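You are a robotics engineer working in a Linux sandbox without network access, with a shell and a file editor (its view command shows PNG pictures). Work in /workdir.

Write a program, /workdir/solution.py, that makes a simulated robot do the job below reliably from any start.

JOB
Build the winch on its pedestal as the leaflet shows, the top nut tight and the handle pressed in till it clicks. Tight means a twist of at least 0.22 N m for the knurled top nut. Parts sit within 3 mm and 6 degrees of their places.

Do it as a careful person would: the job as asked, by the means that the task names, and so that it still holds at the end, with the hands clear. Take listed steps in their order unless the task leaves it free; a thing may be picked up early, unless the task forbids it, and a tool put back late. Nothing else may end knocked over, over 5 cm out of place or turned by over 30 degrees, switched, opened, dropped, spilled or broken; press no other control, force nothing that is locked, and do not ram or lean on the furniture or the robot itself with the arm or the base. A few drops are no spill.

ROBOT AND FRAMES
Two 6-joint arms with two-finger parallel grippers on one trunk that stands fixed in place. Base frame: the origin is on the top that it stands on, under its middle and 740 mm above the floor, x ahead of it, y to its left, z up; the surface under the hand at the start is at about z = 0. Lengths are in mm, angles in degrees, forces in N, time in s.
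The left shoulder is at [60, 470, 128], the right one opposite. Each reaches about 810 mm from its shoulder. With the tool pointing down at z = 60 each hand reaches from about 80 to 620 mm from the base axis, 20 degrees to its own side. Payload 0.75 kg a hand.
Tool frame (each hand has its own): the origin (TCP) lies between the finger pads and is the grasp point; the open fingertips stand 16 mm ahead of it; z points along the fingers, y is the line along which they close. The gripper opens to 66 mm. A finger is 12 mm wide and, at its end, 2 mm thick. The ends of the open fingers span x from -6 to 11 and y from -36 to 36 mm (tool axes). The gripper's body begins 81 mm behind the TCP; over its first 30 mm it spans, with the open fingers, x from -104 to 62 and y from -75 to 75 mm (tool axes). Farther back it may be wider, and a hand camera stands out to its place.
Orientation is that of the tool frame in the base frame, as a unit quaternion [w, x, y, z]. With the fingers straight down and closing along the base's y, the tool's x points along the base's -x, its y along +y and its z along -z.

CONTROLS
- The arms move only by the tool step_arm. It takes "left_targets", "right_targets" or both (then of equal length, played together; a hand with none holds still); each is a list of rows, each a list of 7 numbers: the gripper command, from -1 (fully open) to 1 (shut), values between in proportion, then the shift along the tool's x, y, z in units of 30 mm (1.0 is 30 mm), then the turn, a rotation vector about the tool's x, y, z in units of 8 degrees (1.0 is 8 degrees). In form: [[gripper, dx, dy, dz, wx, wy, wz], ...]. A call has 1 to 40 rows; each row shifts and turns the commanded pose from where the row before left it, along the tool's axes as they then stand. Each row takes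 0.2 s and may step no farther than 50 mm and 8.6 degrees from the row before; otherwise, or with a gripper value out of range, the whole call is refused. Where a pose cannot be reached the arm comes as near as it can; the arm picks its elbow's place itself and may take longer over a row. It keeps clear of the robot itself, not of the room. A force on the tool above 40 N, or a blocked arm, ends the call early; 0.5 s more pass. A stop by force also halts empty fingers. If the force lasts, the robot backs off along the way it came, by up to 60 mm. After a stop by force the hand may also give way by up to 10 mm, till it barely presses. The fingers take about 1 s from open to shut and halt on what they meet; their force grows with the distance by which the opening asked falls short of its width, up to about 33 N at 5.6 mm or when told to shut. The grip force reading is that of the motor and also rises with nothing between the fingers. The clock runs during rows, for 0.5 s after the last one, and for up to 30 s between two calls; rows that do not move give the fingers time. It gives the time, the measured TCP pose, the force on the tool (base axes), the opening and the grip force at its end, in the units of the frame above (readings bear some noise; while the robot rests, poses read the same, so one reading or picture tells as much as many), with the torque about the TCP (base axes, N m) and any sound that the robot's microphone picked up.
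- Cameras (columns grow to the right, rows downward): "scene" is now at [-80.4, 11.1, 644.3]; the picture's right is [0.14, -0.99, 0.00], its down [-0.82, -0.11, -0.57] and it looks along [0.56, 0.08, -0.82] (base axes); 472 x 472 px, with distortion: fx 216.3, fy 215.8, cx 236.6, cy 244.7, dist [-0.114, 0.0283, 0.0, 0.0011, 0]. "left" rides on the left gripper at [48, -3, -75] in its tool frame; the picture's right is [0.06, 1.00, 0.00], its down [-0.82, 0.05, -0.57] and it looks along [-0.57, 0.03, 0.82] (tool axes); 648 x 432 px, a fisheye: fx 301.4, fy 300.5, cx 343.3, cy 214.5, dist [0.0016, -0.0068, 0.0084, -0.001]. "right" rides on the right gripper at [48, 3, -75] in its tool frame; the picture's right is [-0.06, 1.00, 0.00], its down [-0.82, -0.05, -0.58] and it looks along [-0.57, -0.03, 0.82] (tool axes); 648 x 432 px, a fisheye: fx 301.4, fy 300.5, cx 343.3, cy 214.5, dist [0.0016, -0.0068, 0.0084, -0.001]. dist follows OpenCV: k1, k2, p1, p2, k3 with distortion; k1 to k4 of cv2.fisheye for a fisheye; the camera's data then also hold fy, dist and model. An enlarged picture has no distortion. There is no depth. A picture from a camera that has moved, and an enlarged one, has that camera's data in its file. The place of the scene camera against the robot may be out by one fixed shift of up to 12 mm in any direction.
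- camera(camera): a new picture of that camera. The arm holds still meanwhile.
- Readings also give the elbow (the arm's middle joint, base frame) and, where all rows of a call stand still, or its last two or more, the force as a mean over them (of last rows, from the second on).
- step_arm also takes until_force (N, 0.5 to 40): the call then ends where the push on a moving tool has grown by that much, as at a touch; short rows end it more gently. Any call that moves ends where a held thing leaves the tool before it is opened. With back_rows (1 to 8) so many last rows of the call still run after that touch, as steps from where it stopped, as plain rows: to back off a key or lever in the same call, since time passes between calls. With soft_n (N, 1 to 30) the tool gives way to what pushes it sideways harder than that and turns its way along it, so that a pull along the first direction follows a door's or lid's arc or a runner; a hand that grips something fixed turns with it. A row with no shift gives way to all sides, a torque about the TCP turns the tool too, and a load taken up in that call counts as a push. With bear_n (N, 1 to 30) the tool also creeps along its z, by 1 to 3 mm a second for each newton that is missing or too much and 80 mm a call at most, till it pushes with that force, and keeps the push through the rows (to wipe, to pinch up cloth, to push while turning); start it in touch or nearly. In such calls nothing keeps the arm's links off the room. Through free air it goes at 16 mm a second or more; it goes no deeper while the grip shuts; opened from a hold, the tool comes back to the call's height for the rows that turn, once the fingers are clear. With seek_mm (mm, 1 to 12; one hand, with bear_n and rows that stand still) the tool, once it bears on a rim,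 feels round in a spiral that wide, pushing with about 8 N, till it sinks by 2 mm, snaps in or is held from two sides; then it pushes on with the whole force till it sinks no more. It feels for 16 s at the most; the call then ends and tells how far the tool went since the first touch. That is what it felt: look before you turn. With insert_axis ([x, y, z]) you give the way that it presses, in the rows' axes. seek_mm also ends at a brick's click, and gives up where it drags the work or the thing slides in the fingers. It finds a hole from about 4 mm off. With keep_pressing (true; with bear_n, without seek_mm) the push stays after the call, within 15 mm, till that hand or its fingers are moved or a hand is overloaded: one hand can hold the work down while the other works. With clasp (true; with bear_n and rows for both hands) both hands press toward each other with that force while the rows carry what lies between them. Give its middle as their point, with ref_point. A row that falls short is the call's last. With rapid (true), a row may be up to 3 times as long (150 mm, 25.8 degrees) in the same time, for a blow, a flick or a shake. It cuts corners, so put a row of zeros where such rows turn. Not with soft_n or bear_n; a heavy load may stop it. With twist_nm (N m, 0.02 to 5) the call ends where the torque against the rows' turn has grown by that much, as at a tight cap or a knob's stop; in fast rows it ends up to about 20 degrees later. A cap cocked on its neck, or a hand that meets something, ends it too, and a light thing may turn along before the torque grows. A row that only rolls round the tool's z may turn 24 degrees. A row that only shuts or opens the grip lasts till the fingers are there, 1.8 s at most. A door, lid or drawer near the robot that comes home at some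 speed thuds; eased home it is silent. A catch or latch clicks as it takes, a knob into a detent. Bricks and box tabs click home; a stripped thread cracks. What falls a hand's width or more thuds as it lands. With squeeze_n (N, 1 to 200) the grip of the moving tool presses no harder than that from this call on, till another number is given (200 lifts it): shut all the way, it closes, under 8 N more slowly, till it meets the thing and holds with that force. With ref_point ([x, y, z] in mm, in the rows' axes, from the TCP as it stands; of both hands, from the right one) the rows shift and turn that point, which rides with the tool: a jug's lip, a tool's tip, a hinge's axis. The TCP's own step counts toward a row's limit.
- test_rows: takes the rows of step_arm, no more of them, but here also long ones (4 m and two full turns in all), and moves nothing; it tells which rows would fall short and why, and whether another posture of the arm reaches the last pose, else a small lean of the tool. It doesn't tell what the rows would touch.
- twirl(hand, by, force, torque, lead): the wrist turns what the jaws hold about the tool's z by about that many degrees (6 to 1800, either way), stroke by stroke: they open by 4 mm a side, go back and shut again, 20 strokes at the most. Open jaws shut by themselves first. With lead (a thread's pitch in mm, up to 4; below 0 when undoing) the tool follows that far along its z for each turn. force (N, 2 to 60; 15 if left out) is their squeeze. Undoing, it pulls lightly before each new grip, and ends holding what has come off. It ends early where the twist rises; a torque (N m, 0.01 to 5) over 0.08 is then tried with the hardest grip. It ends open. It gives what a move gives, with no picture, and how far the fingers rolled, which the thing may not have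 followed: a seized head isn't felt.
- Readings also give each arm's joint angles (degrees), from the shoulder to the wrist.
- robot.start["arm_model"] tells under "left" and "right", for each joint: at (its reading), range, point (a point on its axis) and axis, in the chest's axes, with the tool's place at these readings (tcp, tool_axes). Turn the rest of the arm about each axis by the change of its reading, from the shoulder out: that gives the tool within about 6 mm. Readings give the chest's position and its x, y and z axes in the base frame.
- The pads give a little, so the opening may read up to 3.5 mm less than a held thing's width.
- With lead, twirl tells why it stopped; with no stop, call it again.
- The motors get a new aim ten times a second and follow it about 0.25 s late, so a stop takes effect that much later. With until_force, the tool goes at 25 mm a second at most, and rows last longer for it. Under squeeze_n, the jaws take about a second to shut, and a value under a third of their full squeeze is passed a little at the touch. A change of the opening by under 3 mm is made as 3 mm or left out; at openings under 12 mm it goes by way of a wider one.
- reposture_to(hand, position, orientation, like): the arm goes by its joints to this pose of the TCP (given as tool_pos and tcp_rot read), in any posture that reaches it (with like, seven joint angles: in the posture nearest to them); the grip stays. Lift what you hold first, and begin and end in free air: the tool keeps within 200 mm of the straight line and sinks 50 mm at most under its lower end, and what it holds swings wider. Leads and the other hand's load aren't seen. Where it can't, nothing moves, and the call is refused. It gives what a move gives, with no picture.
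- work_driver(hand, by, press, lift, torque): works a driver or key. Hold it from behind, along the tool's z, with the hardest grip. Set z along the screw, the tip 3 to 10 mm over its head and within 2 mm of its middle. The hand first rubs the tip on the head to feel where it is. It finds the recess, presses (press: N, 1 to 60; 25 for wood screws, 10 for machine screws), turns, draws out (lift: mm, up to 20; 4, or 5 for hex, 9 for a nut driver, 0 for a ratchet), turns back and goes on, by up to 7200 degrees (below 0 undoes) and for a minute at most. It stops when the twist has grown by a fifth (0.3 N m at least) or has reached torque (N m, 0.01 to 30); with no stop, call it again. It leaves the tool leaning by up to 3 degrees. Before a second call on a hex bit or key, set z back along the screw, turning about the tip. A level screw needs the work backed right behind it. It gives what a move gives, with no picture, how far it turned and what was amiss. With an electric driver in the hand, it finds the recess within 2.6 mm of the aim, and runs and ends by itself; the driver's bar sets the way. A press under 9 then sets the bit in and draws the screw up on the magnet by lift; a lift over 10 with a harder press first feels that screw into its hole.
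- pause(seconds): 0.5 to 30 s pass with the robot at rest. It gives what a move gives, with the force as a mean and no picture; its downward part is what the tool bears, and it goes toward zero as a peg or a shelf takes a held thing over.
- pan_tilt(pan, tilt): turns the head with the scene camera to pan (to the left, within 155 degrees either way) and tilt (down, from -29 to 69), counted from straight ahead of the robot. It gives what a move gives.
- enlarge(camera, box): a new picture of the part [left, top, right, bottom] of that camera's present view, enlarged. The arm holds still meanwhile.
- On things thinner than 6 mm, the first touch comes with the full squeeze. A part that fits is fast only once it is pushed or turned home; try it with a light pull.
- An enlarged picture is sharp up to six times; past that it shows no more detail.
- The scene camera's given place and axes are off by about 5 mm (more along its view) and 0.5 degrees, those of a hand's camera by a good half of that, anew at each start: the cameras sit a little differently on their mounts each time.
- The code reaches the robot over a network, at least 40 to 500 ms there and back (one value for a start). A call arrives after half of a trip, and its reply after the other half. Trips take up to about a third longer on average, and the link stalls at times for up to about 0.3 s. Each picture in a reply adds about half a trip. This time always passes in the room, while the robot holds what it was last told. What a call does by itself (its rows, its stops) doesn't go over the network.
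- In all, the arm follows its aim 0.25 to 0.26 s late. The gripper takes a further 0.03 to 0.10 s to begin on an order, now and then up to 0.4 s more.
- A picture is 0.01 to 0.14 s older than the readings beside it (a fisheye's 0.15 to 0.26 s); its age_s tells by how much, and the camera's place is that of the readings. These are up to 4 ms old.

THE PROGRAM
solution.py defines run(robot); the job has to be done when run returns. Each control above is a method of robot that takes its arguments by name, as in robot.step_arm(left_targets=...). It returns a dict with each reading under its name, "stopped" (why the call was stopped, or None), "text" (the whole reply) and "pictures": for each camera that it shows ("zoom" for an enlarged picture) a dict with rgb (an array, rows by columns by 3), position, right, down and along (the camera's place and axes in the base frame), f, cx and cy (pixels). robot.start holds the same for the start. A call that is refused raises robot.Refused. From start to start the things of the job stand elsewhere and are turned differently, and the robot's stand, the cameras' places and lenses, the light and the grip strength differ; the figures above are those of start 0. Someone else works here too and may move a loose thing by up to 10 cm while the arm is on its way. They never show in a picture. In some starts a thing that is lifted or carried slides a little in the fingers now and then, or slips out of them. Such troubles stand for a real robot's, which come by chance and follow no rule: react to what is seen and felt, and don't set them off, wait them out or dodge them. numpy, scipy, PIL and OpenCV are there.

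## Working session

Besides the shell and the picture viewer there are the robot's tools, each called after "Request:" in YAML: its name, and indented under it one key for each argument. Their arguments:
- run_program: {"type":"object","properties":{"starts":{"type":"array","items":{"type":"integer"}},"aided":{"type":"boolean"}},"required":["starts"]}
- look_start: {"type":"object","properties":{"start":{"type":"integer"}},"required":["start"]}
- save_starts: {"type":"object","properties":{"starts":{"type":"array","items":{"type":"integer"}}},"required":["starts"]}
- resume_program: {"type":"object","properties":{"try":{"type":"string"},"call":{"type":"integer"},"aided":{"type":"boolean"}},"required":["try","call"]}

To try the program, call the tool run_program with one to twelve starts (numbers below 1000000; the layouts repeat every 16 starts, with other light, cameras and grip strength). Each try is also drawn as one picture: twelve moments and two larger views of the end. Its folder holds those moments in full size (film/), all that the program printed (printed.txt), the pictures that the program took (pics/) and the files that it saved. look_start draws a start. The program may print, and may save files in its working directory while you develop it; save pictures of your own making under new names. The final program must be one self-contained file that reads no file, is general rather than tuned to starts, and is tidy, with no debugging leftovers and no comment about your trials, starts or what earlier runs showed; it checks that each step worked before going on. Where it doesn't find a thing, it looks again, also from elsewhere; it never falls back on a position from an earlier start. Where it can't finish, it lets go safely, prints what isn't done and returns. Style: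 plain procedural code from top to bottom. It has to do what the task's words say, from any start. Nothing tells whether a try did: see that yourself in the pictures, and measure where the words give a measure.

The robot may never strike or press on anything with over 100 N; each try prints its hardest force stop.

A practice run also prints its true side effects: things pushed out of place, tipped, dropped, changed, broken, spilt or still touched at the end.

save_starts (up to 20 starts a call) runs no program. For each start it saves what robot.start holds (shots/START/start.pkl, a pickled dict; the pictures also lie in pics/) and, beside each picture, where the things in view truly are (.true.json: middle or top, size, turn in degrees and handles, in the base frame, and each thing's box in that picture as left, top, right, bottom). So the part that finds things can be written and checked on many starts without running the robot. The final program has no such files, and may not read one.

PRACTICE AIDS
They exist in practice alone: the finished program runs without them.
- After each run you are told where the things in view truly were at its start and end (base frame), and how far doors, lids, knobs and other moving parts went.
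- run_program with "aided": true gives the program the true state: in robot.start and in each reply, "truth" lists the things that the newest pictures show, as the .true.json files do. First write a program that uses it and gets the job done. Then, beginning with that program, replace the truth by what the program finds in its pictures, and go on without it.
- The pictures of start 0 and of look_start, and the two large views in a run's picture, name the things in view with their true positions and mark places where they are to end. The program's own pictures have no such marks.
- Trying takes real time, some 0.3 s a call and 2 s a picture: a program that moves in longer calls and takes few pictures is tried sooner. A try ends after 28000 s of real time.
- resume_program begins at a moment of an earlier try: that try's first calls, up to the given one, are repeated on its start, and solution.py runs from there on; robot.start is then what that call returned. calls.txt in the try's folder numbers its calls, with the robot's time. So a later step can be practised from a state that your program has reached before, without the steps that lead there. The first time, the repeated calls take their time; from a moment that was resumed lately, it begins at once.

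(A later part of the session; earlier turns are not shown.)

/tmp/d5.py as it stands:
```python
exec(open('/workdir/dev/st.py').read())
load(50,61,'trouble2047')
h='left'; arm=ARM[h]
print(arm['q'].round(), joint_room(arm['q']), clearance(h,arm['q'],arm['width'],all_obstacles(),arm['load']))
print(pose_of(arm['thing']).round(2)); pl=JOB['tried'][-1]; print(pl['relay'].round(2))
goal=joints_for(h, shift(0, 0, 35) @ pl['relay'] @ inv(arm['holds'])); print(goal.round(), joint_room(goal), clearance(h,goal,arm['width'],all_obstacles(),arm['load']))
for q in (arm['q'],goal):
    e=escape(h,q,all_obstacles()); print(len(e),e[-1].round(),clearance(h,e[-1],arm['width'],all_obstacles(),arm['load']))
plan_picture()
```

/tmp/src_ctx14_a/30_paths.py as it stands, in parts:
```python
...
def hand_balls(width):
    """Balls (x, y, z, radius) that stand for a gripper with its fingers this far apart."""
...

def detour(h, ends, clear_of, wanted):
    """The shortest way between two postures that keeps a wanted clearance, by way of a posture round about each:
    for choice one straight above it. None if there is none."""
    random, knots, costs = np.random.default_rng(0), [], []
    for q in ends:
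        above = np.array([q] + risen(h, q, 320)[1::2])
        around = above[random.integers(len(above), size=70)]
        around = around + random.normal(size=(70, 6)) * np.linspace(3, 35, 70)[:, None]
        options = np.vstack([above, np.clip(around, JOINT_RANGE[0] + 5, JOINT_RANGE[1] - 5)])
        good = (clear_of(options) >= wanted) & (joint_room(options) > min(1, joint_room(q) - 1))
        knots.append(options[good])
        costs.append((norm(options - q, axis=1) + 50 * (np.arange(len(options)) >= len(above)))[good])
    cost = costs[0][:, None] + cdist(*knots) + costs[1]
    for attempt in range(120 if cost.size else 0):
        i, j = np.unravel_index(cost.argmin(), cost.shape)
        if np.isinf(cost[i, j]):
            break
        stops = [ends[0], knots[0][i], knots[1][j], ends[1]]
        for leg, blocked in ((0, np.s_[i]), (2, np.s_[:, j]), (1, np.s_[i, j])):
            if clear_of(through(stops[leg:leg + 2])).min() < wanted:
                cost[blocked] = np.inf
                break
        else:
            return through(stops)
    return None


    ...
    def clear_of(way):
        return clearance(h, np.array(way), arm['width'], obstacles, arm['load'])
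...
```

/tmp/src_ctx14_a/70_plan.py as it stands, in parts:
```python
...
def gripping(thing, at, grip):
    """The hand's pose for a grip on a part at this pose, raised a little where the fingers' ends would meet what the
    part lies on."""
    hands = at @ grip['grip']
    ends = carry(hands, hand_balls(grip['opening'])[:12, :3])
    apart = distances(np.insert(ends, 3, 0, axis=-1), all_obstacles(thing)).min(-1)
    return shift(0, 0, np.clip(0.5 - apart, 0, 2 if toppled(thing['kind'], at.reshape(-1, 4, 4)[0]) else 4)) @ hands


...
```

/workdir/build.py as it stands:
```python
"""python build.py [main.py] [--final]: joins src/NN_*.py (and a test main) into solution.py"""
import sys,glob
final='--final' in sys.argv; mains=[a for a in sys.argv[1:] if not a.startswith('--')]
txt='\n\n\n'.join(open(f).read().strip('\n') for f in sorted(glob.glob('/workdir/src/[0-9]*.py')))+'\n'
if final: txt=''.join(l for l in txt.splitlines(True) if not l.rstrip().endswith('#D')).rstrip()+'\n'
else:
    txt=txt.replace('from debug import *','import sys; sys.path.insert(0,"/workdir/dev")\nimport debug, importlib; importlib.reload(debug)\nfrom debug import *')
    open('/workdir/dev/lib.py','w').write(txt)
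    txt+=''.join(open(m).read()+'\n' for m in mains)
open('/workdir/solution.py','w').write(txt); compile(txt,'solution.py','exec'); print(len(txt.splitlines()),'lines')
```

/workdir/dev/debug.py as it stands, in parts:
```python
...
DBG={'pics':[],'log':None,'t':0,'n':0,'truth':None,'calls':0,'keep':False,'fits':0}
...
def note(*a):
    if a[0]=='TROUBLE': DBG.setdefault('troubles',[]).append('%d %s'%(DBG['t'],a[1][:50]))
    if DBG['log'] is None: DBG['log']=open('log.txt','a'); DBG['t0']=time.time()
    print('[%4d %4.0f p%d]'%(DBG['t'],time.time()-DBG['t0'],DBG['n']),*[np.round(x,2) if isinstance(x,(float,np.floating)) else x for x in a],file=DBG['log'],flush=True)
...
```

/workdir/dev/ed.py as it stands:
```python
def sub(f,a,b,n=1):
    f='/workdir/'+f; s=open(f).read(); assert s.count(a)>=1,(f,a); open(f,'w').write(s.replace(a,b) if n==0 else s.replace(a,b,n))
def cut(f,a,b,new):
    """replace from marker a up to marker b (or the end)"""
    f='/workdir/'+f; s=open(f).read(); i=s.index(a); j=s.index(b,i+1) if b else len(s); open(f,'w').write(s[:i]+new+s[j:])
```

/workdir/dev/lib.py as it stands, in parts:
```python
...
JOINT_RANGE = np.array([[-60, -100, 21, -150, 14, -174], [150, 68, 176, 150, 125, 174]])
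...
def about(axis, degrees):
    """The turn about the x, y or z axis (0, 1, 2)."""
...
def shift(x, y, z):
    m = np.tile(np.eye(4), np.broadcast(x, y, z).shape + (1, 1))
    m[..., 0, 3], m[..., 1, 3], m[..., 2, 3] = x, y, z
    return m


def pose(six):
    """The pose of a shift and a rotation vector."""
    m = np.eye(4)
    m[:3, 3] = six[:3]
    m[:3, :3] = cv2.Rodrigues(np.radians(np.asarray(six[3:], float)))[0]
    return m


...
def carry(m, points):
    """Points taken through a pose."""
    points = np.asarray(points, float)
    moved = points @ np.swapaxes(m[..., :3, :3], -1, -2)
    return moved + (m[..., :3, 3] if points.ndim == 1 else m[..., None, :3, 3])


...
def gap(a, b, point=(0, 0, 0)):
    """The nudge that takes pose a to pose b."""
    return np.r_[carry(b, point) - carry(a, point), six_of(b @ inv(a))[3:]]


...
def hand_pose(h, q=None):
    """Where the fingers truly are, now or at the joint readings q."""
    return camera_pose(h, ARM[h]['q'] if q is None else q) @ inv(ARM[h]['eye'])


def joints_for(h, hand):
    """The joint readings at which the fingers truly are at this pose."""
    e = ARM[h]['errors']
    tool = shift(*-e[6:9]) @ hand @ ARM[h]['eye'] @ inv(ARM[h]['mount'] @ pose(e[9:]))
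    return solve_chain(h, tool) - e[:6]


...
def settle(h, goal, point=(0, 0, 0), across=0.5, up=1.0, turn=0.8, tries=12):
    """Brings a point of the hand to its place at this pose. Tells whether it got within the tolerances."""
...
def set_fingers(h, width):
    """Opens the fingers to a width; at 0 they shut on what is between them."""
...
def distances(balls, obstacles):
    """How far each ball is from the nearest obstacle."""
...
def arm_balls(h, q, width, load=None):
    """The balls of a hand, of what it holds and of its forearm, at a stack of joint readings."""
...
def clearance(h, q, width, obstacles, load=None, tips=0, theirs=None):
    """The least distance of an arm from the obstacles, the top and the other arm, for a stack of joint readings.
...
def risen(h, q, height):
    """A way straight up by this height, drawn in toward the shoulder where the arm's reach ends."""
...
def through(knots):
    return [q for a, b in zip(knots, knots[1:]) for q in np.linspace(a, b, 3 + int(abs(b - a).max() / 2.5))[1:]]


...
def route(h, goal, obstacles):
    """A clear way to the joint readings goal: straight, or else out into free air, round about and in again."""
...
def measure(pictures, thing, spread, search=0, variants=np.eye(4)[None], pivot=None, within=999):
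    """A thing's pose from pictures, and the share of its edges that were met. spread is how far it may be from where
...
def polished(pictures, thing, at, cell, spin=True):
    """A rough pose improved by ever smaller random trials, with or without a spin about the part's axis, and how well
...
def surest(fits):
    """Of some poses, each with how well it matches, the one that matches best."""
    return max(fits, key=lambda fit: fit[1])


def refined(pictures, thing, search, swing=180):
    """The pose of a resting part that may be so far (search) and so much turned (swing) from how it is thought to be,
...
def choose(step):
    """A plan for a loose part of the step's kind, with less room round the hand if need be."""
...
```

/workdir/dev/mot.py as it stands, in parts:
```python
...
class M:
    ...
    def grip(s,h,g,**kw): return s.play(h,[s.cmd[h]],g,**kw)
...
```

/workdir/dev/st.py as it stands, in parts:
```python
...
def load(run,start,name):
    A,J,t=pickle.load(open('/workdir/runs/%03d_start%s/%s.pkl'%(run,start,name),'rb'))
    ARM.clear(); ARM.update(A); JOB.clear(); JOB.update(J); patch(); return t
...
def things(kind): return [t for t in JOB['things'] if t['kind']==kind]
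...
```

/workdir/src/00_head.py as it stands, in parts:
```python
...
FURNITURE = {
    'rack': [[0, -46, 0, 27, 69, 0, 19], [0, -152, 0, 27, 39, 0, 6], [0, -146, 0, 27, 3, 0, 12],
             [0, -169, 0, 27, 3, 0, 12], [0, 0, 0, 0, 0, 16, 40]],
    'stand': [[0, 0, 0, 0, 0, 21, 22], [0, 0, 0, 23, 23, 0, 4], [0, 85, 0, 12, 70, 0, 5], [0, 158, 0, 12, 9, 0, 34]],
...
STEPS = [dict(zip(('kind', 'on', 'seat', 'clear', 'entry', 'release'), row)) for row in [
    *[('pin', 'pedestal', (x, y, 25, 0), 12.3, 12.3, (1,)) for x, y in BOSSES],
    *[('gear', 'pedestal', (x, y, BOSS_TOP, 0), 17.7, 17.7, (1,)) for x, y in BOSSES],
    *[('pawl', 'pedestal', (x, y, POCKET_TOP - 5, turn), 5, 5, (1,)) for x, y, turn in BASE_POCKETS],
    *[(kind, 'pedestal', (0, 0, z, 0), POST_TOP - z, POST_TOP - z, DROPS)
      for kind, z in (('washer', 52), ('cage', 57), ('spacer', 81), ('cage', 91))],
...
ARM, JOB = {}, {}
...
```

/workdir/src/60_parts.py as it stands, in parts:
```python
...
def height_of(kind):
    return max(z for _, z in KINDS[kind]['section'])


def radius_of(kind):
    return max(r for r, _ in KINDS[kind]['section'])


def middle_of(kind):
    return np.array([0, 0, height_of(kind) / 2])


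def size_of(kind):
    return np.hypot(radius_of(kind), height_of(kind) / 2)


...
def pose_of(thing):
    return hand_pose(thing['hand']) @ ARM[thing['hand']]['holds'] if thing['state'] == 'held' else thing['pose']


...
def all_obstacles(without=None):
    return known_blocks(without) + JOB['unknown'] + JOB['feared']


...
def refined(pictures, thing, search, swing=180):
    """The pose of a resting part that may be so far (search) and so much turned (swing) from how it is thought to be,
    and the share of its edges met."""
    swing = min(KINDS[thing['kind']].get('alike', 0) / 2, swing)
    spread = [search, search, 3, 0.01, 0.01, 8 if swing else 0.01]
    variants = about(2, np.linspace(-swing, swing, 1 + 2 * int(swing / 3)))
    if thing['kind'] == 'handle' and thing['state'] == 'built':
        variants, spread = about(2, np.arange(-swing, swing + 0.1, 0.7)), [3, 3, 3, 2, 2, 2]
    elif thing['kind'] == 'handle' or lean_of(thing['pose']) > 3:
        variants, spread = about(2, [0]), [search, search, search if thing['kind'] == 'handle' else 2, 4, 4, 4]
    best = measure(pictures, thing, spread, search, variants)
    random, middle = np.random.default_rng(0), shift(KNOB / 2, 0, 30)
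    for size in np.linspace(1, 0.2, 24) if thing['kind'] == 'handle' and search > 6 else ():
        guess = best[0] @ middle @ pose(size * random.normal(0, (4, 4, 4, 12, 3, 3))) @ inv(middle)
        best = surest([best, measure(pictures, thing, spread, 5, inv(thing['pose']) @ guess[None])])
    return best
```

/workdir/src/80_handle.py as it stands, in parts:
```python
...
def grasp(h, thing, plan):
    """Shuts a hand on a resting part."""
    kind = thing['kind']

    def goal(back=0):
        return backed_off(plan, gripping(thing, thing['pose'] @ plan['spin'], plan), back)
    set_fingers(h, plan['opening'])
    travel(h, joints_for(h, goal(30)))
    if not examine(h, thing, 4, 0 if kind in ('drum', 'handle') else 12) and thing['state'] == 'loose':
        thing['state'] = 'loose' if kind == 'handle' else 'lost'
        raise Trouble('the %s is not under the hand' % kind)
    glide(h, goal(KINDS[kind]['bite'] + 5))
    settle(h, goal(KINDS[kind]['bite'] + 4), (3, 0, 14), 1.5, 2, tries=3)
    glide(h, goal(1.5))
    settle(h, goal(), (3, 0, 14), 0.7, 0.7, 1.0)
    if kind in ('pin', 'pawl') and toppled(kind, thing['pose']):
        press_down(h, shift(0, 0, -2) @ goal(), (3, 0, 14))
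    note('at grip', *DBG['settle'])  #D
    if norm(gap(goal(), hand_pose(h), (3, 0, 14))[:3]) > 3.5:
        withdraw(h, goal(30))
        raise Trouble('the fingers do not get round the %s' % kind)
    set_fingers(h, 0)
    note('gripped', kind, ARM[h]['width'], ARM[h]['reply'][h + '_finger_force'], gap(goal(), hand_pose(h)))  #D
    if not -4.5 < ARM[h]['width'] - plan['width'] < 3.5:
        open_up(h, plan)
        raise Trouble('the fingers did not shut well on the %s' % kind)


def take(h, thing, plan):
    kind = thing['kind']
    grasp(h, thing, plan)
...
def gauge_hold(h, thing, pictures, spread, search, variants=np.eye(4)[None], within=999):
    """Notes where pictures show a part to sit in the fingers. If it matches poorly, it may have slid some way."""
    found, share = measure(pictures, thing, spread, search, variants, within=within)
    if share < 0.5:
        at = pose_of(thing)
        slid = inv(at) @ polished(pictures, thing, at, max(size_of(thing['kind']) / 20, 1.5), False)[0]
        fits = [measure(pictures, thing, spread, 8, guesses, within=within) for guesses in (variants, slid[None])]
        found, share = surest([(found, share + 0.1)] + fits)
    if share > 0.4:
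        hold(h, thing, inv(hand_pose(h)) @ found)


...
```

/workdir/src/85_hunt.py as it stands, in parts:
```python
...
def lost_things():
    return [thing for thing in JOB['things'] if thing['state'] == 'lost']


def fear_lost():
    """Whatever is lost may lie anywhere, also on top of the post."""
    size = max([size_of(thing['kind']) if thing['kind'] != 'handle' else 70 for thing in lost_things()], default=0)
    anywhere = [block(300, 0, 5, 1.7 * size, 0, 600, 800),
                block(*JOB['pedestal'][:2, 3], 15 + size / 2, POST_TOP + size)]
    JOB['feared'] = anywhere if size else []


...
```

View /workdir/v/a.png

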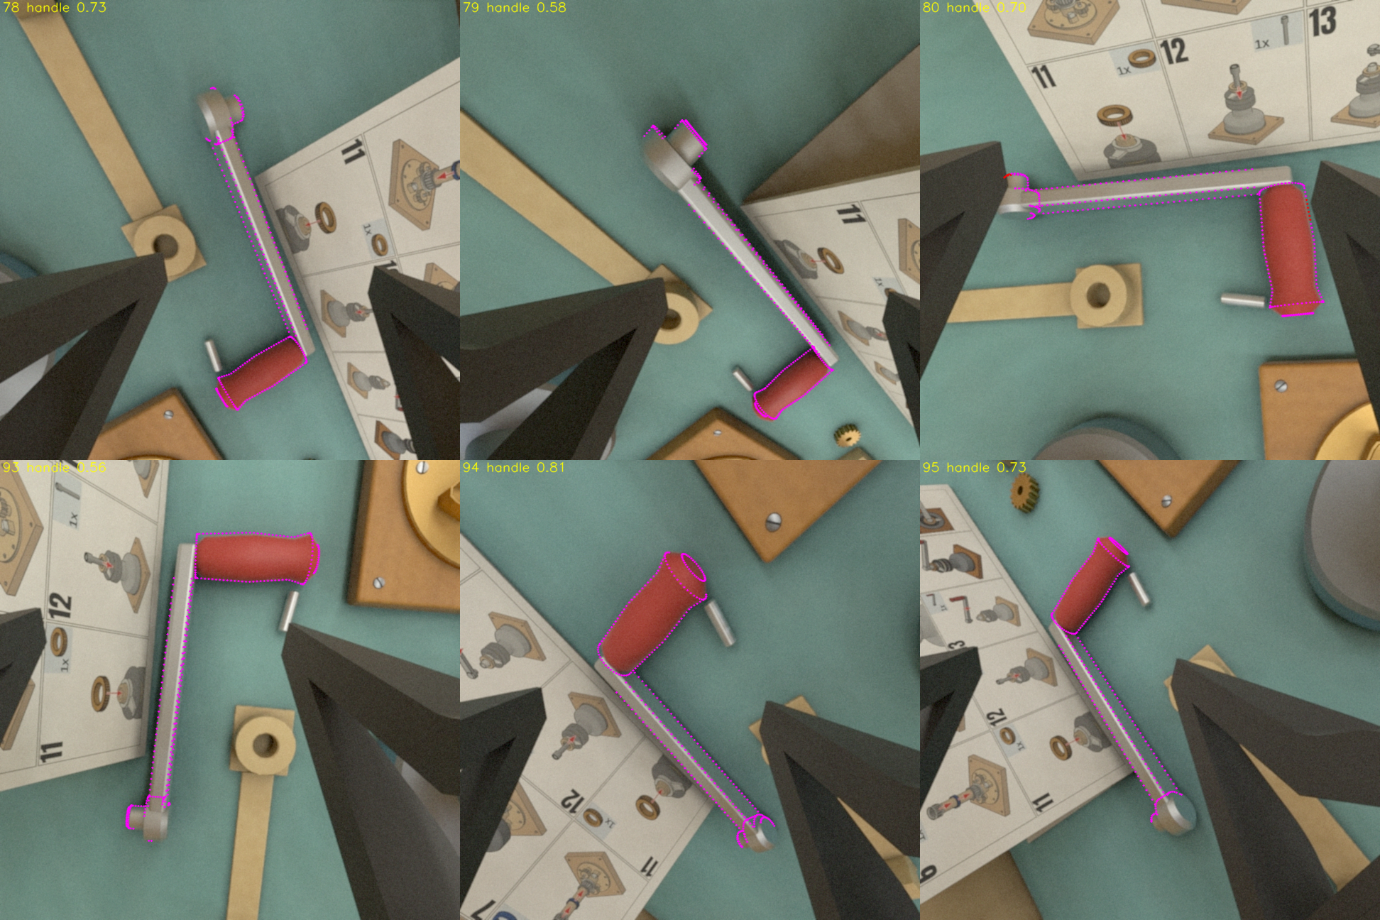

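```bash
cd /workdir && cat > /tmp/d7.py <<'EOF'
exec(open('/workdir/dev/st.py').read()); import re
DBG['log']=open('/dev/null','w'); DBG['t0']=0; DBG['draw']=False
mo,so=lib.middle_of,lib.size_of
lib.middle_of=lambda k:np.array([120,0,40.]) if k=='handle' else mo(k)
lib.size_of=lambda k:90 if k=='handle' else so(k)
rng=np.random.default_rng(1)
def new(ps,t,cells):
    return surest(measure(ps,dict(t,pose=polished(ps,t,t['pose'],c)[0]),[10,10,10,4,4,4]) for c in cells)
res={}
cases=[(50,s) for s in range(56,64)]+[(48,s) for s in range(48,56)]
for run,s in cases[int(sys.argv[1])::2]:
    L=open('/workdir/runs/%03d_start%d/log.txt'%(run,s)).read().split('STATE step00')[0]
    n=int(re.findall(r'p(\d+)\] closely handle',L)[-1])
    pairs=[(n-2,n-1)]+[(78,79),(79,80),(93,94)]*(s==62)
    load(run,s,'step00'); t=things('handle')[0]; good=t['pose']
    for pair in pairs:
        ps=[pickle.load(open('/workdir/runs/%03d_start%d/pk/%03d.pkl'%(run,s,k),'rb')) for k in pair]
        for p in ps: p['scale']=p['f']/carry(inv(p['pose'])@good,(120,0,40))[2]
        row=[]
        for k in range(3):
            m=shift(100,0,40); tt=dict(t,pose=good@m@pose(rng.normal(0,(5,5,5,10,4,4)))@inv(m)); t['state']='lost'
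            for name,f in (('old',lambda:refined(ps,tt,10)),('4',lambda:new(ps,tt,(4,))),('6',lambda:new(ps,tt,(6,))),('357',lambda:new(ps,tt,(3,5,7)))):
                t0=time.time(); at,sh=f(); e=max(norm(carry(at,x)-carry(good,x)) for x in((0,0,0),(192,0,30),(192,0,120)))
                res.setdefault(name,[]).append((e<5,sh,time.time()-t0,e>=5 and sh>0.4)); row.append('%s %.0f/%.2f'%(name,e,sh))
        print(s,pair,' '.join(row),flush=True)
for k,v in res.items(): print(k,np.mean(v,0))
EOF
(OMP_NUM_THREADS=1 python /tmp/d7.py 0 > /tmp/o0.txt 2>&1 & OMP_NUM_THREADS=1 python /tmp/d7.py 1 > /tmp/o1.txt 2>&1; wait; cat /tmp/o0.txt /tmp/o1.txt | cut -c1-190)
```

```text
56 (78, 79) old 121/0.22 4 1/0.65 6 2/0.65 357 2/0.66 old 0/0.71 4 2/0.67 6 3/0.65 357 2/0.67 old 0/0.71 4 2/0.67 6 2/0.65 357 2/0.66
58 (126, 127) old 40/0.36 4 33/0.55 6 44/0.42 357 37/0.64 old 15/0.42 4 36/0.67 6 36/0.64 357 36/0.67 old 33/0.58 4 37/0.38 6 37/0.38 357 37/0.40
60 (79, 80) old 15/0.39 4 0/0.68 6 0/0.67 357 0/0.69 old 0/0.69 4 0/0.69 6 0/0.67 357 0/0.68 old 0/0.69 4 0/0.69 6 1/0.64 357 0/0.69
62 (94, 95) old 21/0.45 4 1/0.74 6 1/0.73 357 0/0.75 old 0/0.76 4 0/0.76 6 1/0.72 357 0/0.76 old 0/0.76 4 0/0.75 6 1/0.72 357 1/0.74
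62 (78, 79) old 4/0.63 4 3/0.62 6 4/0.61 357 3/0.62 old 120/0.18 4 3/0.62 6 4/0.62 357 3/0.62 old 3/0.62 4 3/0.62 6 4/0.61 357 3/0.62
62 (79, 80) old 36/0.34 4 3/0.53 6 3/0.52 357 3/0.56 old 29/0.34 4 3/0.53 6 3/0.53 357 3/0.53 old 3/0.54 4 3/0.53 6 3/0.53 357 2/0.53
62 (93, 94) old 1/0.62 4 1/0.61 6 1/0.61 357 0/0.62 old 25/0.37 4 1/0.61 6 9/0.46 357 1/0.61 old 135/0.16 4 1/0.61 6 1/0.61 357 1/0.61
48 (78, 79) old 1/0.71 4 6/0.61 6 33/0.47 357 3/0.67 old 0/0.70 4 30/0.36 6 51/0.37 357 31/0.41 old 1/0.69 4 6/0.61 6 48/0.33 357 3/0.67
50 (78, 79) old 6/0.70 4 6/0.69 6 6/0.69 357 6/0.69 old 54/0.21 4 6/0.69 6 6/0.69 357 6/0.69 old 6/0.70 4 6/0.70 6 6/0.69 357 6/0.70
52 (79, 80) old 11/0.46 4 16/0.58 6 17/0.56 357 16/0.57 old 1/0.53 4 17/0.58 6 17/0.56 357 17/0.59 old 55/0.31 4 26/0.41 6 17/0.55 357 17/0.55
54 (78, 79) old 1/0.66 4 7/0.53 6 4/0.65 357 4/0.65 old 34/0.33 4 3/0.65 6 3/0.65 357 3/0.65 old 95/0.34 4 2/0.66 6 3/0.64 357 3/0.66
old [0.45 0.51 2.01 0.18]
4 [0.61 0.61 0.23 0.33]
6 [0.61 0.59 0.21 0.3 ]
357 [0.7  0.63 0.65 0.27]
57 (78, 79) old 24/0.45 4 0/0.71 6 0/0.71 357 0/0.71 old 0/0.71 4 0/0.71 6 0/0.71 357 0/0.71 old 0/0.71 4 0/0.71 6 0/0.70 357 0/0.71
59 (78, 79) old 3/0.65 4 0/0.61 6 55/0.38 357 0/0.61 old 3/0.65 4 0/0.61 6 19/0.27 357 0/0.61 old 38/0.42 4 0/0.62 6 1/0.61 357 1/0.61
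61 (78, 79) old 18/0.40 4 0/0.61 6 0/0.61 357 0/0.61 old 3/0.57 4 0/0.60 6 0/0.60 357 0/0.61 old 0/0.61 4 0/0.60 6 0/0.61 357 0/0.61
63 (78, 79) old 0/0.63 4 0/0.63 6 0/0.63 357 0/0.63 old 0/0.63 4 0/0.63 6 0/0.63 357 0/0.63 old 0/0.63 4 0/0.63 6 0/0.63 357 0/0.63
49 (78, 79) old 1/0.60 4 0/0.60 6 0/0.59 357 2/0.59 old 41/0.34 4 0/0.59 6 1/0.60 357 1/0.59 old 14/0.38 4 2/0.59 6 2/0.59 357 0/0.60
51 (78, 79) old 1/0.60 4 2/0.56 6 1/0.61 357 1/0.60 old 26/0.31 4 2/0.56 6 1/0.58 357 1/0.61 old 25/0.21 4 2/0.55 6 3/0.59 357 1/0.59
53 (79, 80) old 0/0.65 4 0/0.65 6 0/0.65 357 0/0.65 old 21/0.35 4 0/0.65 6 0/0.65 357 0/0.65 old 0/0.65 4 0/0.65 6 0/0.65 357 0/0.65
55 (78, 79) old 49/0.36 4 18/0.62 6 17/0.62 357 17/0.62 old 1/0.54 4 18/0.61 6 19/0.36 357 17/0.62 old 64/0.34 4 18/0.62 6 17/0.62 357 18/0.61
old [0.58 0.52 2.49 0.08]
4 [0.88 0.62 0.28 0.12]
6 [0.79 0.59 0.26 0.08]
357 [0.88 0.63 0.82 0.12]
```

```bash
cd /workdir && cat > /tmp/d8.py <<'EOF'
src=open('/tmp/d7.py').read().split('res={}')[0]; exec(src); DBG['draw']=True
rows=[]
for run,s,pair in((50,58,(126,127)),(48,52,(79,80)),(48,55,(78,79))):
    load(run,s,'step00'); t=things('handle')[0]; good=t['pose']; t['state']='lost'; row=[]
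    ps=[pickle.load(open('/workdir/runs/%03d_start%d/pk/%03d.pkl'%(run,s,k),'rb')) for k in pair]
    for p in ps: p['scale']=p['f']/carry(inv(p['pose'])@good,(120,0,40))[2]
    at,sh=new(ps,t,(3,5,7)); print(s,gap(good,at,(100,0,40)),sh,[carry(a,(192,0,120)).round() for a in(good,at)])
    for a in(good,at):
        for p in ps: p.pop('drawn',None)
        measure(ps,dict(t,pose=a),[.01]*6); row+=[cv2.resize(p['drawn'],(400,400)) for p in ps]
    rows.append(np.hstack(row))
cv2.imwrite('/workdir/v/a.png',np.vstack(rows))
EOF
python /tmp/d8.py
```

```text
58 [ -4.88  -1.21  -9.27 -12.61  10.5    2.56] 0.37917222963951935 [array([548., 597.,  47.]), array([538., 596.,  11.])]
52 [-2.87 -2.13 -7.04  5.26 -1.03 -1.19] 0.587467362924282 [array([193., 354.,  34.]), array([188., 353.,  19.])]
55 [-1.88  0.1  -7.74  4.92  0.1  -1.29] 0.6225425950196593 [array([447., 197.,  33.]), array([443., 198.,  15.])]
```

View /workdir/v/a.png

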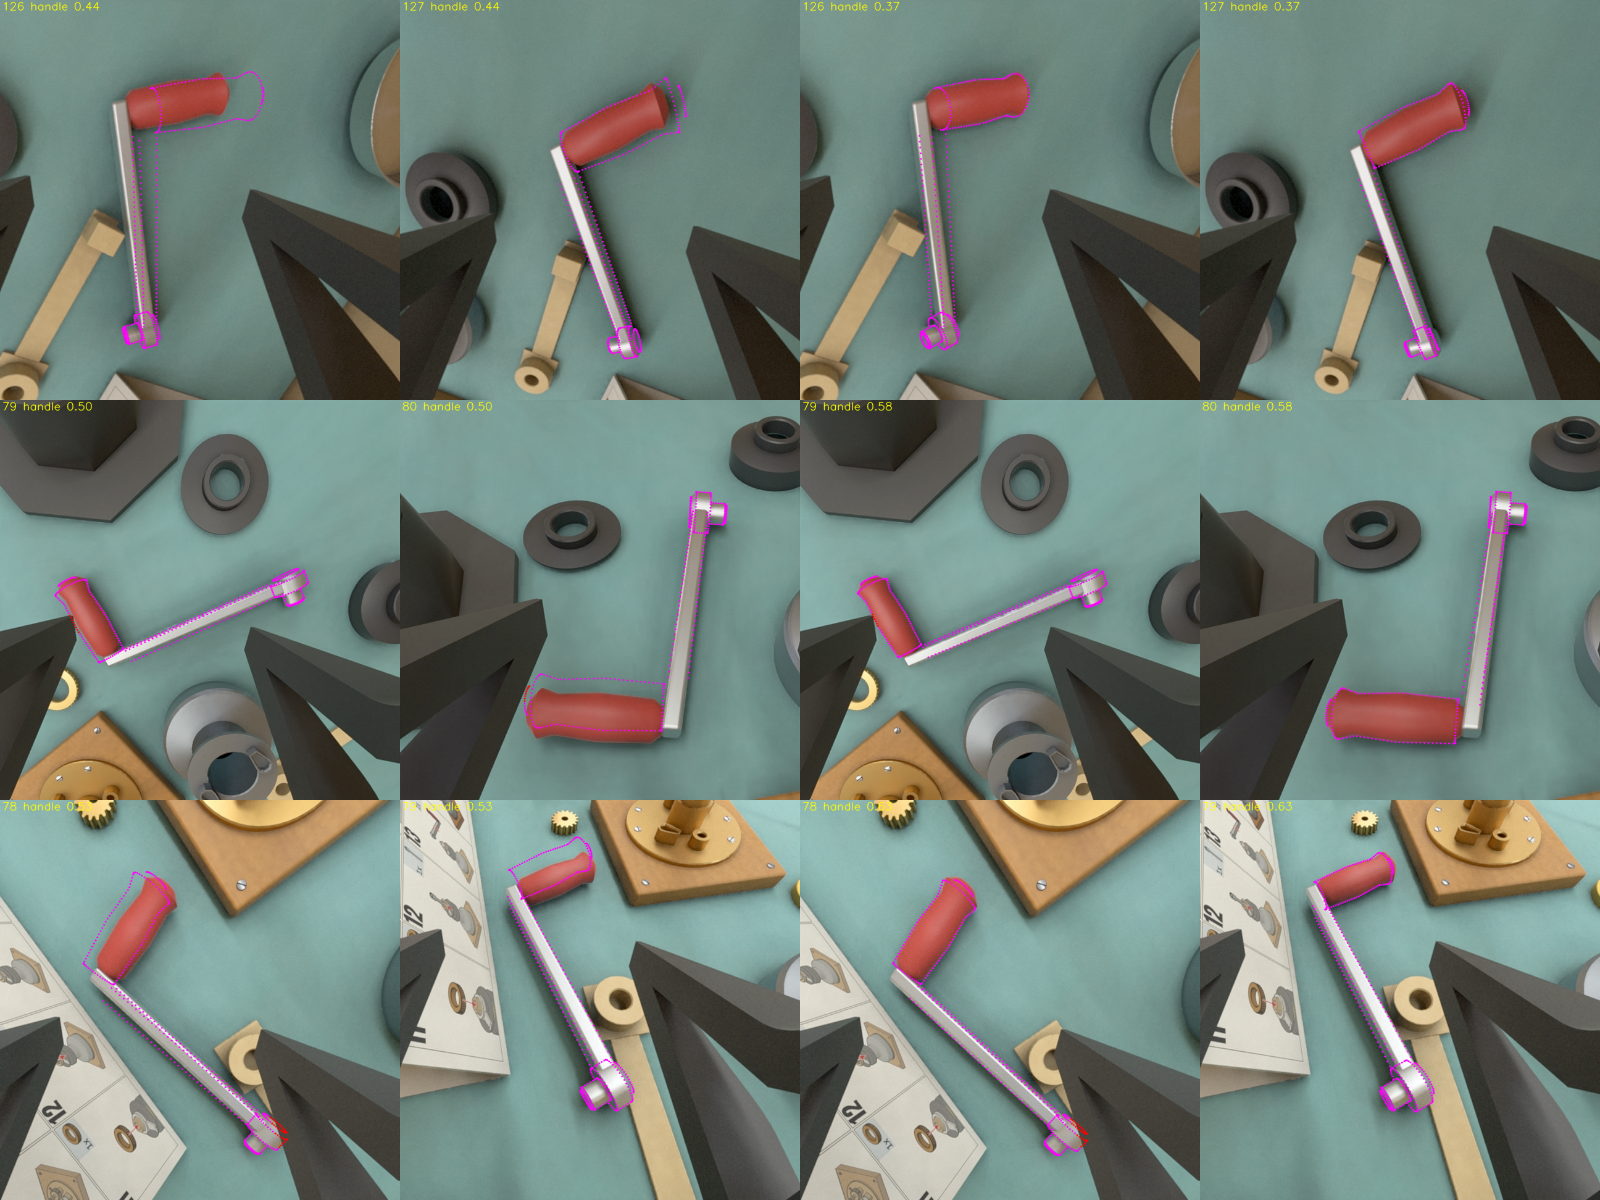

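```bash
cd /workdir && cat > /tmp/d9.py <<'EOF'
src=open('/tmp/d7.py').read().split('res={}')[0]; exec(src)
SP=[10,10,10,4,4,4]
def A(ps,t,cells,frombest):
    best=measure(ps,t,SP,10)
    for k,c in enumerate(cells):
        g=polished(ps,t,best[0] if frombest(k) else t['pose'],c)[0]
        best=surest([best,measure(ps,dict(t,pose=g),SP)])
    return best
M={'prior':lambda ps,t:A(ps,t,np.geomspace(7,2,8),lambda k:0),'best':lambda ps,t:A(ps,t,np.geomspace(7,1.5,8),lambda k:1),'half':lambda ps,t:A(ps,t,(7,5,4,3,5,3,2,1.5),lambda k:k>3)}
res={}
cases=[(50,s) for s in range(56,64)]+[(48,s) for s in range(48,56)]
for run,s in cases[int(sys.argv[1])::2]:
    L=open('/workdir/runs/%03d_start%d/log.txt'%(run,s)).read().split('STATE step00')[0]
    n=int(re.findall(r'p(\d+)\] closely handle',L)[-1])
    load(run,s,'step00'); t=things('handle')[0]; good=t['pose']
    ps=[pickle.load(open('/workdir/runs/%03d_start%d/pk/%03d.pkl'%(run,s,k),'rb')) for k in (n-2,n-1)]
    for p in ps: p['scale']=p['f']/carry(inv(p['pose'])@good,(120,0,40))[2]
    out=[]; t['state']='lost'
    for k in range(4):
        m=shift(100,0,40); tt=dict(t,pose=good@m@pose(rng.normal(0,(5,5,5,10,4,4)))@inv(m))
        out+=[(name,*f(ps,tt)) for name,f in M.items()]
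    ref=max(out,key=lambda o:o[2])[1]; row=[]
    for name,at,sh in out:
        e=max(norm(carry(at,x)-carry(ref,x)) for x in((0,0,0),(192,0,30),(192,0,120))); res.setdefault(name,[]).append((e<5,sh)); row.append('%.0f/%.2f'%(e,sh))
    print(s,' '.join(row),flush=True)
for k,v in res.items(): print(k,np.mean(v,0))
EOF
(OMP_NUM_THREADS=1 python /tmp/d9.py 0 > /tmp/o0.txt 2>&1 & OMP_NUM_THREADS=1 python /tmp/d9.py 1 > /tmp/o1.txt 2>&1; wait; cat /tmp/o0.txt /tmp/o1.txt | cut -c1-190)
```

```text
56 0/0.67 70/0.42 0/0.67 0/0.67 0/0.67 0/0.67 0/0.67 0/0.67 0/0.67 0/0.67 0/0.66 0/0.67
58 1/0.67 0/0.67 0/0.67 26/0.40 19/0.39 22/0.42 0/0.67 30/0.50 0/0.67 1/0.66 1/0.67 0/0.67
60 0/0.69 0/0.68 0/0.69 0/0.69 0/0.69 0/0.69 0/0.69 0/0.69 0/0.69 0/0.69 0/0.69 0/0.69
62 0/0.75 0/0.75 0/0.75 0/0.76 0/0.75 0/0.75 0/0.76 32/0.30 0/0.76 0/0.76 0/0.76 0/0.75
48 2/0.67 2/0.67 2/0.68 0/0.69 42/0.46 1/0.66 0/0.69 1/0.69 1/0.69 7/0.65 1/0.68 8/0.63
50 0/0.69 0/0.70 0/0.70 0/0.70 0/0.70 0/0.70 0/0.70 0/0.70 0/0.70 0/0.70 39/0.41 0/0.70
52 0/0.59 0/0.59 0/0.59 0/0.59 0/0.59 0/0.59 0/0.60 0/0.59 0/0.60 1/0.57 0/0.59 0/0.59
54 1/0.66 1/0.65 1/0.66 0/0.65 1/0.65 0/0.66 2/0.65 0/0.65 2/0.65 1/0.65 0/0.65 1/0.65
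prior [0.94 0.67]
best [0.81 0.62]
half [0.94 0.67]
57 0/0.71 0/0.72 0/0.71 0/0.71 0/0.71 0/0.71 0/0.71 0/0.71 0/0.71 0/0.71 0/0.71 0/0.71
59 0/0.61 0/0.61 0/0.61 0/0.62 59/0.40 0/0.62 0/0.61 0/0.61 0/0.61 0/0.61 0/0.62 0/0.61
61 0/0.61 0/0.61 0/0.61 0/0.61 0/0.61 0/0.61 0/0.61 0/0.61 0/0.61 0/0.61 0/0.61 0/0.61
63 0/0.63 0/0.63 0/0.63 0/0.63 0/0.63 0/0.63 0/0.63 0/0.63 0/0.63 0/0.63 0/0.63 0/0.63
49 0/0.60 19/0.50 0/0.61 0/0.60 0/0.60 0/0.60 0/0.60 0/0.60 0/0.61 1/0.60 0/0.60 0/0.61
51 4/0.57 0/0.60 4/0.57 0/0.61 1/0.60 0/0.60 2/0.59 0/0.61 2/0.59 1/0.59 0/0.61 0/0.61
53 0/0.65 0/0.65 0/0.65 0/0.65 0/0.65 0/0.65 0/0.65 0/0.65 0/0.65 0/0.65 0/0.65 0/0.65
55 0/0.63 0/0.62 0/0.62 0/0.62 51/0.45 0/0.62 0/0.62 0/0.62 0/0.62 0/0.63 0/0.62 0/0.62
prior [1.   0.63]
best [0.91 0.61]
half [1.   0.63]
```

```bash
cd /workdir && cat > /tmp/e3.py <<'EOF'
import sys; sys.path.insert(0,'dev')
from ed import *
sub('src/60_parts.py','''    return np.array([0, 0, height_of(kind) / 2])''','''    return np.array((120, 0, 40) if kind == 'handle' else (0, 0, height_of(kind) / 2), float)''')
sub('src/60_parts.py','''    return np.hypot(radius_of(kind), height_of(kind) / 2)''','''    return 75 if kind == 'handle' else np.hypot(radius_of(kind), height_of(kind) / 2)''')
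cut('src/60_parts.py','    best = measure(pictures, thing, spread, search, variants)',None,'''    fits = [measure(pictures, thing, spread, search, variants)]
    for cell in np.geomspace(7, 2, 8) if thing['kind'] == 'handle' and search > 6 else ():
        guess = polished(pictures, thing, thing['pose'], cell)[0]
        fits.append(measure(pictures, thing, spread, 1, inv(thing['pose']) @ guess[None]))
    return surest(fits)
''')
sub('src/85_hunt.py',"max([size_of(thing['kind']) if thing['kind'] != 'handle' else 70 for thing in lost_things()], default=0)","max([size_of(thing['kind']) for thing in lost_things()], default=0)")
sub('src/80_handle.py','''        at = pose_of(thing)
        slid = inv(at) @ polished(pictures, thing, at, max(size_of(thing['kind']) / 20, 1.5), False)[0]
''','''        kind, at = thing['kind'], pose_of(thing)
        slid = inv(at) @ polished(pictures, thing, at, max(size_of(kind) / 20, 1.5), kind == 'handle')[0]
''')
EOF
python /tmp/e3.py; python build.py; grep -n "middle_of\|size_of" src/*.py | cut -c1-160; cat >> /tmp/d5.py <<'EOF'
obs=all_obstacles()
for q in (arm['q'],goal):
    r=risen(h,q,320); print(len(r), clearance(h,np.array(r),arm['width'],obs,arm['load']).round())
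a,b=risen(h,arm['q'],320)[-1],risen(h,goal,320)[-1]; print(a.round(),b.round())
w=np.array(through([a,b])); c=clearance(h,w,arm['width'],obs,arm['load']); print(c.round()[::3])
B=arm_balls(h,w[c.argmin()][None],arm['width'],arm['load'])[0]; print(B[distances(B,obs).argmin()].round())
t=time.time()
try: print(len(route(h,goal,obs)))
except Trouble as e: print(e)
print(time.time()-t)
EOF
python /tmp/d5.py | tail -9
```

```text
2716 lines
src/60_parts.py:11:def middle_of(kind):
src/60_parts.py:15:def size_of(kind):
src/60_parts.py:43:    return nudged(at, np.r_[0, 0, 0, hinge * (90 * round(lean_of(at) / 90) - lean_of(at))], middle_of(kind))
src/60_parts.py:260:    middle, random = shift(*middle_of(thing['kind'])), np.random.default_rng(0)
src/60_parts.py:263:        turns = x[3:] * [[1], [1], [spin]] * 80 / size_of(thing['kind'])
src/65_survey.py:231:                middle = carry(at, middle_of(kind))
src/70_plan.py:240:        rests = grounded(kind, about(2, np.arange(0, 360, 45)) @ shift(*-carry(lying, middle_of(kind))) @ lying)
src/80_handle.py:113:        slid = inv(at) @ polished(pictures, thing, at, max(size_of(kind) / 20, 1.5), kind == 'handle')[0]
src/85_hunt.py:16:    poses = shift(*point) @ attitudes(kind) @ shift(*-middle_of(kind))
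src/85_hunt.py:61:    kind, middle = thing['kind'], middle_of(thing['kind'])
src/85_hunt.py:62:    cell, spin = max(size_of(kind) / 21, 0.6), 12 if 'alike' in KINDS[kind] else 0.01
src/85_hunt.py:90:    blur = 0.55 * MAP_SCALE * np.sqrt(radius_of(kind) * size_of(kind))
src/85_hunt.py:108:        merit[norm(points[:, :2] - traces[-1][:2], axis=1) < max(size_of(kind), 15)] = 0
src/85_hunt.py:114:    kind, size = thing['kind'], size_of(thing['kind'])
src/85_hunt.py:123:    note('pin down', kind, point, carry(at, middle_of(kind)), 'lean', lean_of(at), 'share', share)  #D
src/85_hunt.py:125:             and norm(carry(other['pose'], middle_of(kind)) - carry(at, middle_of(kind))) < 6]
src/85_hunt.py:157:    size = max([size_of(thing['kind']) for thing in lost_things()], default=0)
src/85_hunt.py:170:            below = carry(thing['pose'], middle_of(thing['kind'])) - (0, 0, 0.4 * size_of(thing['kind']))
2 [ 56.   5. 116.  -3.  63. 154.] [35.67]
1 [ 79.  39.  63.   1.  78. -57.] [35.32]
16 [ 40.  49.  59.  59.  59.  60.  65.  75.  88. 191. 201. 210. 220. 229. 239. 350.]
16 [41. 54. 59. 59. 59. 59. 59. 58. 55. 54. 53. 45. 35. 26. 22. 30.]
[ 57.   0.  60.  -4. 124. 150.] [ 79.  11.  44.   1. 125. -57.]
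[351. 350. 348. 346. 345. 344. 343. 342. 342. 342. 342. 344. 344.  49.  22.  -0. -14. -13.   1.  22.  46.  92.  88.  86.  75.  59.  45.  35.]
[  8.  44. 365.  15.]
no clear way for the left arm
7.656623601913452
```

```bash
cd /workdir && grep -h "TROUBLE" runs/04[0-9]*/log.txt runs/050*/log.txt | sed 's/^\[[^]]*\] TROUBLE //; s/ *$//' | cut -c1-60 | sort | uniq -c | sort -rn | head -40; grep "no clear way" runs/04[0-9]*/log.txt | grep TROUBLE | cut -c1-100 | head
```

```text
     42 no way to bring the pawl in
     35 the feeder was let fall
     34 no way to bring the handle in
     25 the pin was let fall
     24 no hand can take the pin
     22 the flat jaw was let fall
     21 the spindle was let fall
     18 the handle is not where it was
     17 the handle was let fall
     14 the fingers did not shut well on the handle
     13 no hand can take the spindle
     12 the fingers did not shut well on the washer
     12 the fingers did not shut well on the drum
     11 the left camera cannot get a look
      9 the deep jaw was let fall
      9 the cage was let fall
      9 no hand can take the feeder
      9 no flat jaw is to be seen
      9 no deep jaw is to be seen
      8 the spindle is not under the hand
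      8 the pawl was let fall
      8 the gear was let fall
      8 the drum was let fall
      7 the pawl is not where it was
      7 no way to bring the washer in
      6 the pawl is not under the hand
      6 the pawl is not on its seat
      5 the pawl slipped out
      5 the handle slipped out
      5 the gear slipped out
      5 the gear is not where it was
      4 the right arm cannot reach
      4 the pin is not where it was
      4 the pin is not under the hand
      4 the fingers do not get round the pawl
      4 the fingers do not get round the handle
      4 the cage slipped out
      3 the fingers did not shut well on the pawl
      3 no hand can take the handle
      2 the washer slipped out
```

```bash
cd /workdir && cat > /tmp/e4.py <<'EOF'
import sys; sys.path.insert(0,'dev')
from ed import *
sub('src/30_paths.py','''    for choice one straight above it. None if there is none."""''','''    for choice one straight above it, or else one with the wrist rolled already. None if there is none."""''')
sub('src/30_paths.py','''    for q in ends:
''','''    for q, other in (ends, ends[::-1]):
''')
sub('src/30_paths.py','''        options = np.vstack([above, np.clip(around''','''        around[::4, 5] += other[5] - q[5]
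        options = np.vstack([above, np.clip(around''')
sub('src/70_plan.py',"""    ends = carry(hands, hand_balls(grip['opening'])[:12, :3])
""","""    ends = carry(hands, np.vstack([hand_balls(grip[key])[:12, :3] for key in ('opening', 'width')]))
""")
sub('src/00_head.py',"""[0, -146, 0, 27, 3, 0, 12],
             [0, -169, 0, 27, 3, 0, 12]""","""[0, -146, 0, 29, 3, 0, 12],
             [0, -169, 0, 29, 3, 0, 12]""")
EOF
python /tmp/e4.py; python build.py; python /tmp/d5.py | tail -2; cat > /tmp/d10.py <<'EOF'
exec(open('/workdir/dev/st.py').read())
DBG['log']=open('/dev/null','w'); DBG['t0']=0
for run,s in ((50,56),(50,57),(50,58),(50,59),(50,60),(50,61),(48,48),(48,49),(48,50),(48,51)):
    load(run,s,'step06'); JOB['tried']=[]; plan=choose(STEPS[6]); t=plan['thing']
    at=t['pose']@plan['spin']; g=gripping(t,at,plan)
    ends=carry(inv(JOB['furniture']['rack'])@g,hand_balls(50)[:6,:3])
    print(s,plan['hand'],'lean %.0f'%np.degrees(np.arctan2(plan['grip'][2,0],-plan['grip'][2,2])),'raise %.1f'%(g-at@plan['grip'])[2,3],'washer',carry(inv(JOB['furniture']['rack']),t['pose'][:3,3]).round(1),'rack z %.1f'%JOB['furniture']['rack'][2,3],'ends',ends[[0,4]].round(1).tolist())
EOF
python /tmp/d10.py
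```

```text
2717 lines
no clear way for the left arm
7.483856678009033
56 right lean 45 raise 0.0 washer [  -0.4 -138.9   11.6] rack z 0.0 ends [[-25.4, -139.6, 9.0], [-25.4, -134.7, 11.5]]
57 right lean 45 raise 0.0 washer [   1.6 -155.5   12.4] rack z 0.0 ends [[-14.6, -174.5, 10.0], [-17.5, -172.0, 13.9]]
58 right lean 45 raise 0.0 washer [   0.5 -157.2   12.4] rack z 0.0 ends [[-24.5, -157.0, 9.9], [-24.5, -153.1, 13.8]]
59 right lean 45 raise 0.0 washer [  -2.2 -155.8   12.1] rack z 0.0 ends [[-18.4, -174.8, 9.7], [-21.4, -172.3, 13.6]]
60 right lean 45 raise 0.0 washer [  -1.2 -153.9   12.5] rack z 0.0 ends [[-13.9, -175.5, 10.1], [-17.2, -173.6, 14.0]]
61 right lean 45 raise 0.0 washer [  -2.  -160.7   12.3] rack z 0.0 ends [[-14.7, -182.3, 9.9], [-18.0, -180.4, 13.8]]
48 right lean 45 raise 0.0 washer [   0.1 -157.3   12.2] rack z 0.0 ends [[-24.9, -157.1, 9.8], [-24.9, -153.2, 13.7]]
49 right lean 45 raise 0.0 washer [  -1.1 -156.9   12.3] rack z 0.0 ends [[-13.8, -178.4, 9.8], [-17.1, -176.5, 13.7]]
50 right lean 45 raise 0.0 washer [  -0.1 -158.6   12.4] rack z 0.0 ends [[-12.7, -180.2, 10.0], [-16.1, -178.3, 13.8]]
51 right lean 45 raise 0.0 washer [   1.1 -157.5   12.4] rack z 0.0 ends [[-23.9, -157.3, 10.0], [-23.9, -153.4, 13.9]]
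```

```bash
cd /workdir && cat > /tmp/e5.py <<'EOF'
import sys; sys.path.insert(0,'dev')
from ed import *
sub('src/70_plan.py',"""    ends = carry(hands, np.vstack([hand_balls(grip[key])[:12, :3] for key in ('opening', 'width')]))
""","""    ends = carry(hands, hand_balls(grip['opening'])[:12, :3])
""")
sub('src/00_head.py',"""[0, -146, 0, 29, 3, 0, 12],
             [0, -169, 0, 29, 3, 0, 12]""","""[0, -146, 0, 27, 3, 0, 12],
             [0, -169, 0, 27, 3, 0, 12]""")
sub('src/80_handle.py',"""    set_fingers(h, 0)
    note('gripped'""","""    set_fingers(h, 0)
    # Fingers that stay too far apart may have caught on what the part lies on.
    for rise in (1.7, 3.4):
        if ARM[h]['width'] - plan['width'] > 3.5:
            note('too wide', ARM[h]['width'])  #D
            set_fingers(h, plan['opening'])
            settle(h, shift(0, 0, rise) @ goal(), (3, 0, 14), 0.7, 0.7, 1.0)
            set_fingers(h, 0)
    note('gripped'""")
EOF
python /tmp/e5.py; python build.py; cat > /tmp/d11.py <<'EOF'
exec(open('/workdir/dev/st.py').read())
load(50,61,'trouble2047')
h='left'; arm=ARM[h]; pl=JOB['tried'][-1]; obs=all_obstacles()
goal=joints_for(h, shift(0, 0, 35) @ pl['relay'] @ inv(arm['holds']))
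for name,q in(('start',arm['q']),('goal',goal)):
    for r in risen(h,q,320)[1::3]:
        qs=np.tile(r,(15,1)); qs[:,5]=np.linspace(155,-57,15)
        print(name,hand_pose(h,r)[:3,3].round(),clearance(h,qs,arm['width'],obs,arm['load']).round().astype(int))
EOF
python /tmp/d11.py
```

```text
2724 lines
start [253. 197.  97.] [ 50  30   7 -31 -30   0  40  49  49  35  30  30  34  38  19]
start [253. 197. 157.] [ 61  39   9 -29 -32  -2  37  74  62  51  61  62  62  58  21]
start [253. 197. 217.] [78 60 30 -1 -5  9 39 81 84 73 83 91 93 62 26]
start [253. 197. 277.] [200  91  66  43  36  55  78 233 235  73  82 248 250  93  72]
start [253. 197. 337.] [228 236 304 299 296 294 293 293 295  74  80 307 310 310 310]
goal [156. -49. 100.] [ 52  51  52  56  58  62  58  51  34   7 -44 -74 -23  21  54]
goal [156. -49. 160.] [ 63  58  58  66  72  65  61  55  39   9 -44 -74 -22  27  59]
goal [155. -45. 220.] [ 61  56  57  66  77  72  73  72  46   5 -49 -71 -19  34  58]
goal [149. -10. 280.] [ 47  44  51  65  62  61  61  47  15 -30 -80 -39  12  45  53]
goal [138.  49. 340.] [ 40  48  63  57  57  56  39   6 -38 -77 -30  20  41  48  26]
```

```bash
cd /workdir && cat > /tmp/e6.py <<'EOF'
import sys; sys.path.insert(0,'dev')
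from ed import *
cut('src/30_paths.py','def detour(','        good = (clear_of(options) >= wanted)','''def detour(h, ends, clear_of, wanted):
    """The shortest way between two postures that keeps a wanted clearance, by way of one more posture for each: for
    choice straight above it, else above the other with the same roll of the wrist, else one round about."""
    random, knots, costs = np.random.default_rng(0), [], []
    aboves = [np.array([q] + risen(h, q, 320)[1::2]) for q in ends]
    for q, above, other in zip(ends, aboves, aboves[::-1]):
        around = above[random.integers(len(above), size=70)]
        around = around + random.normal(size=(70, 6)) * np.linspace(3, 35, 70)[:, None]
        options = np.vstack([above, np.insert(other[:, :5], 5, q[5], axis=1),
                             np.clip(around, JOINT_RANGE[0] + 5, JOINT_RANGE[1] - 5)])
''')
sub('src/30_paths.py',"""        costs.append((norm(options - q, axis=1) + 50 * (np.arange(len(options)) >= len(above)))[good])""",
"""        costs.append((norm(options - q, axis=1) + np.repeat((0, 20, 50), (len(above), len(other), 70)))[good])""")
EOF
python /tmp/e6.py; python build.py; python /tmp/d5.py | tail -2
```

```text
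2724 lines
no clear way for the left arm
7.87665581703186
```

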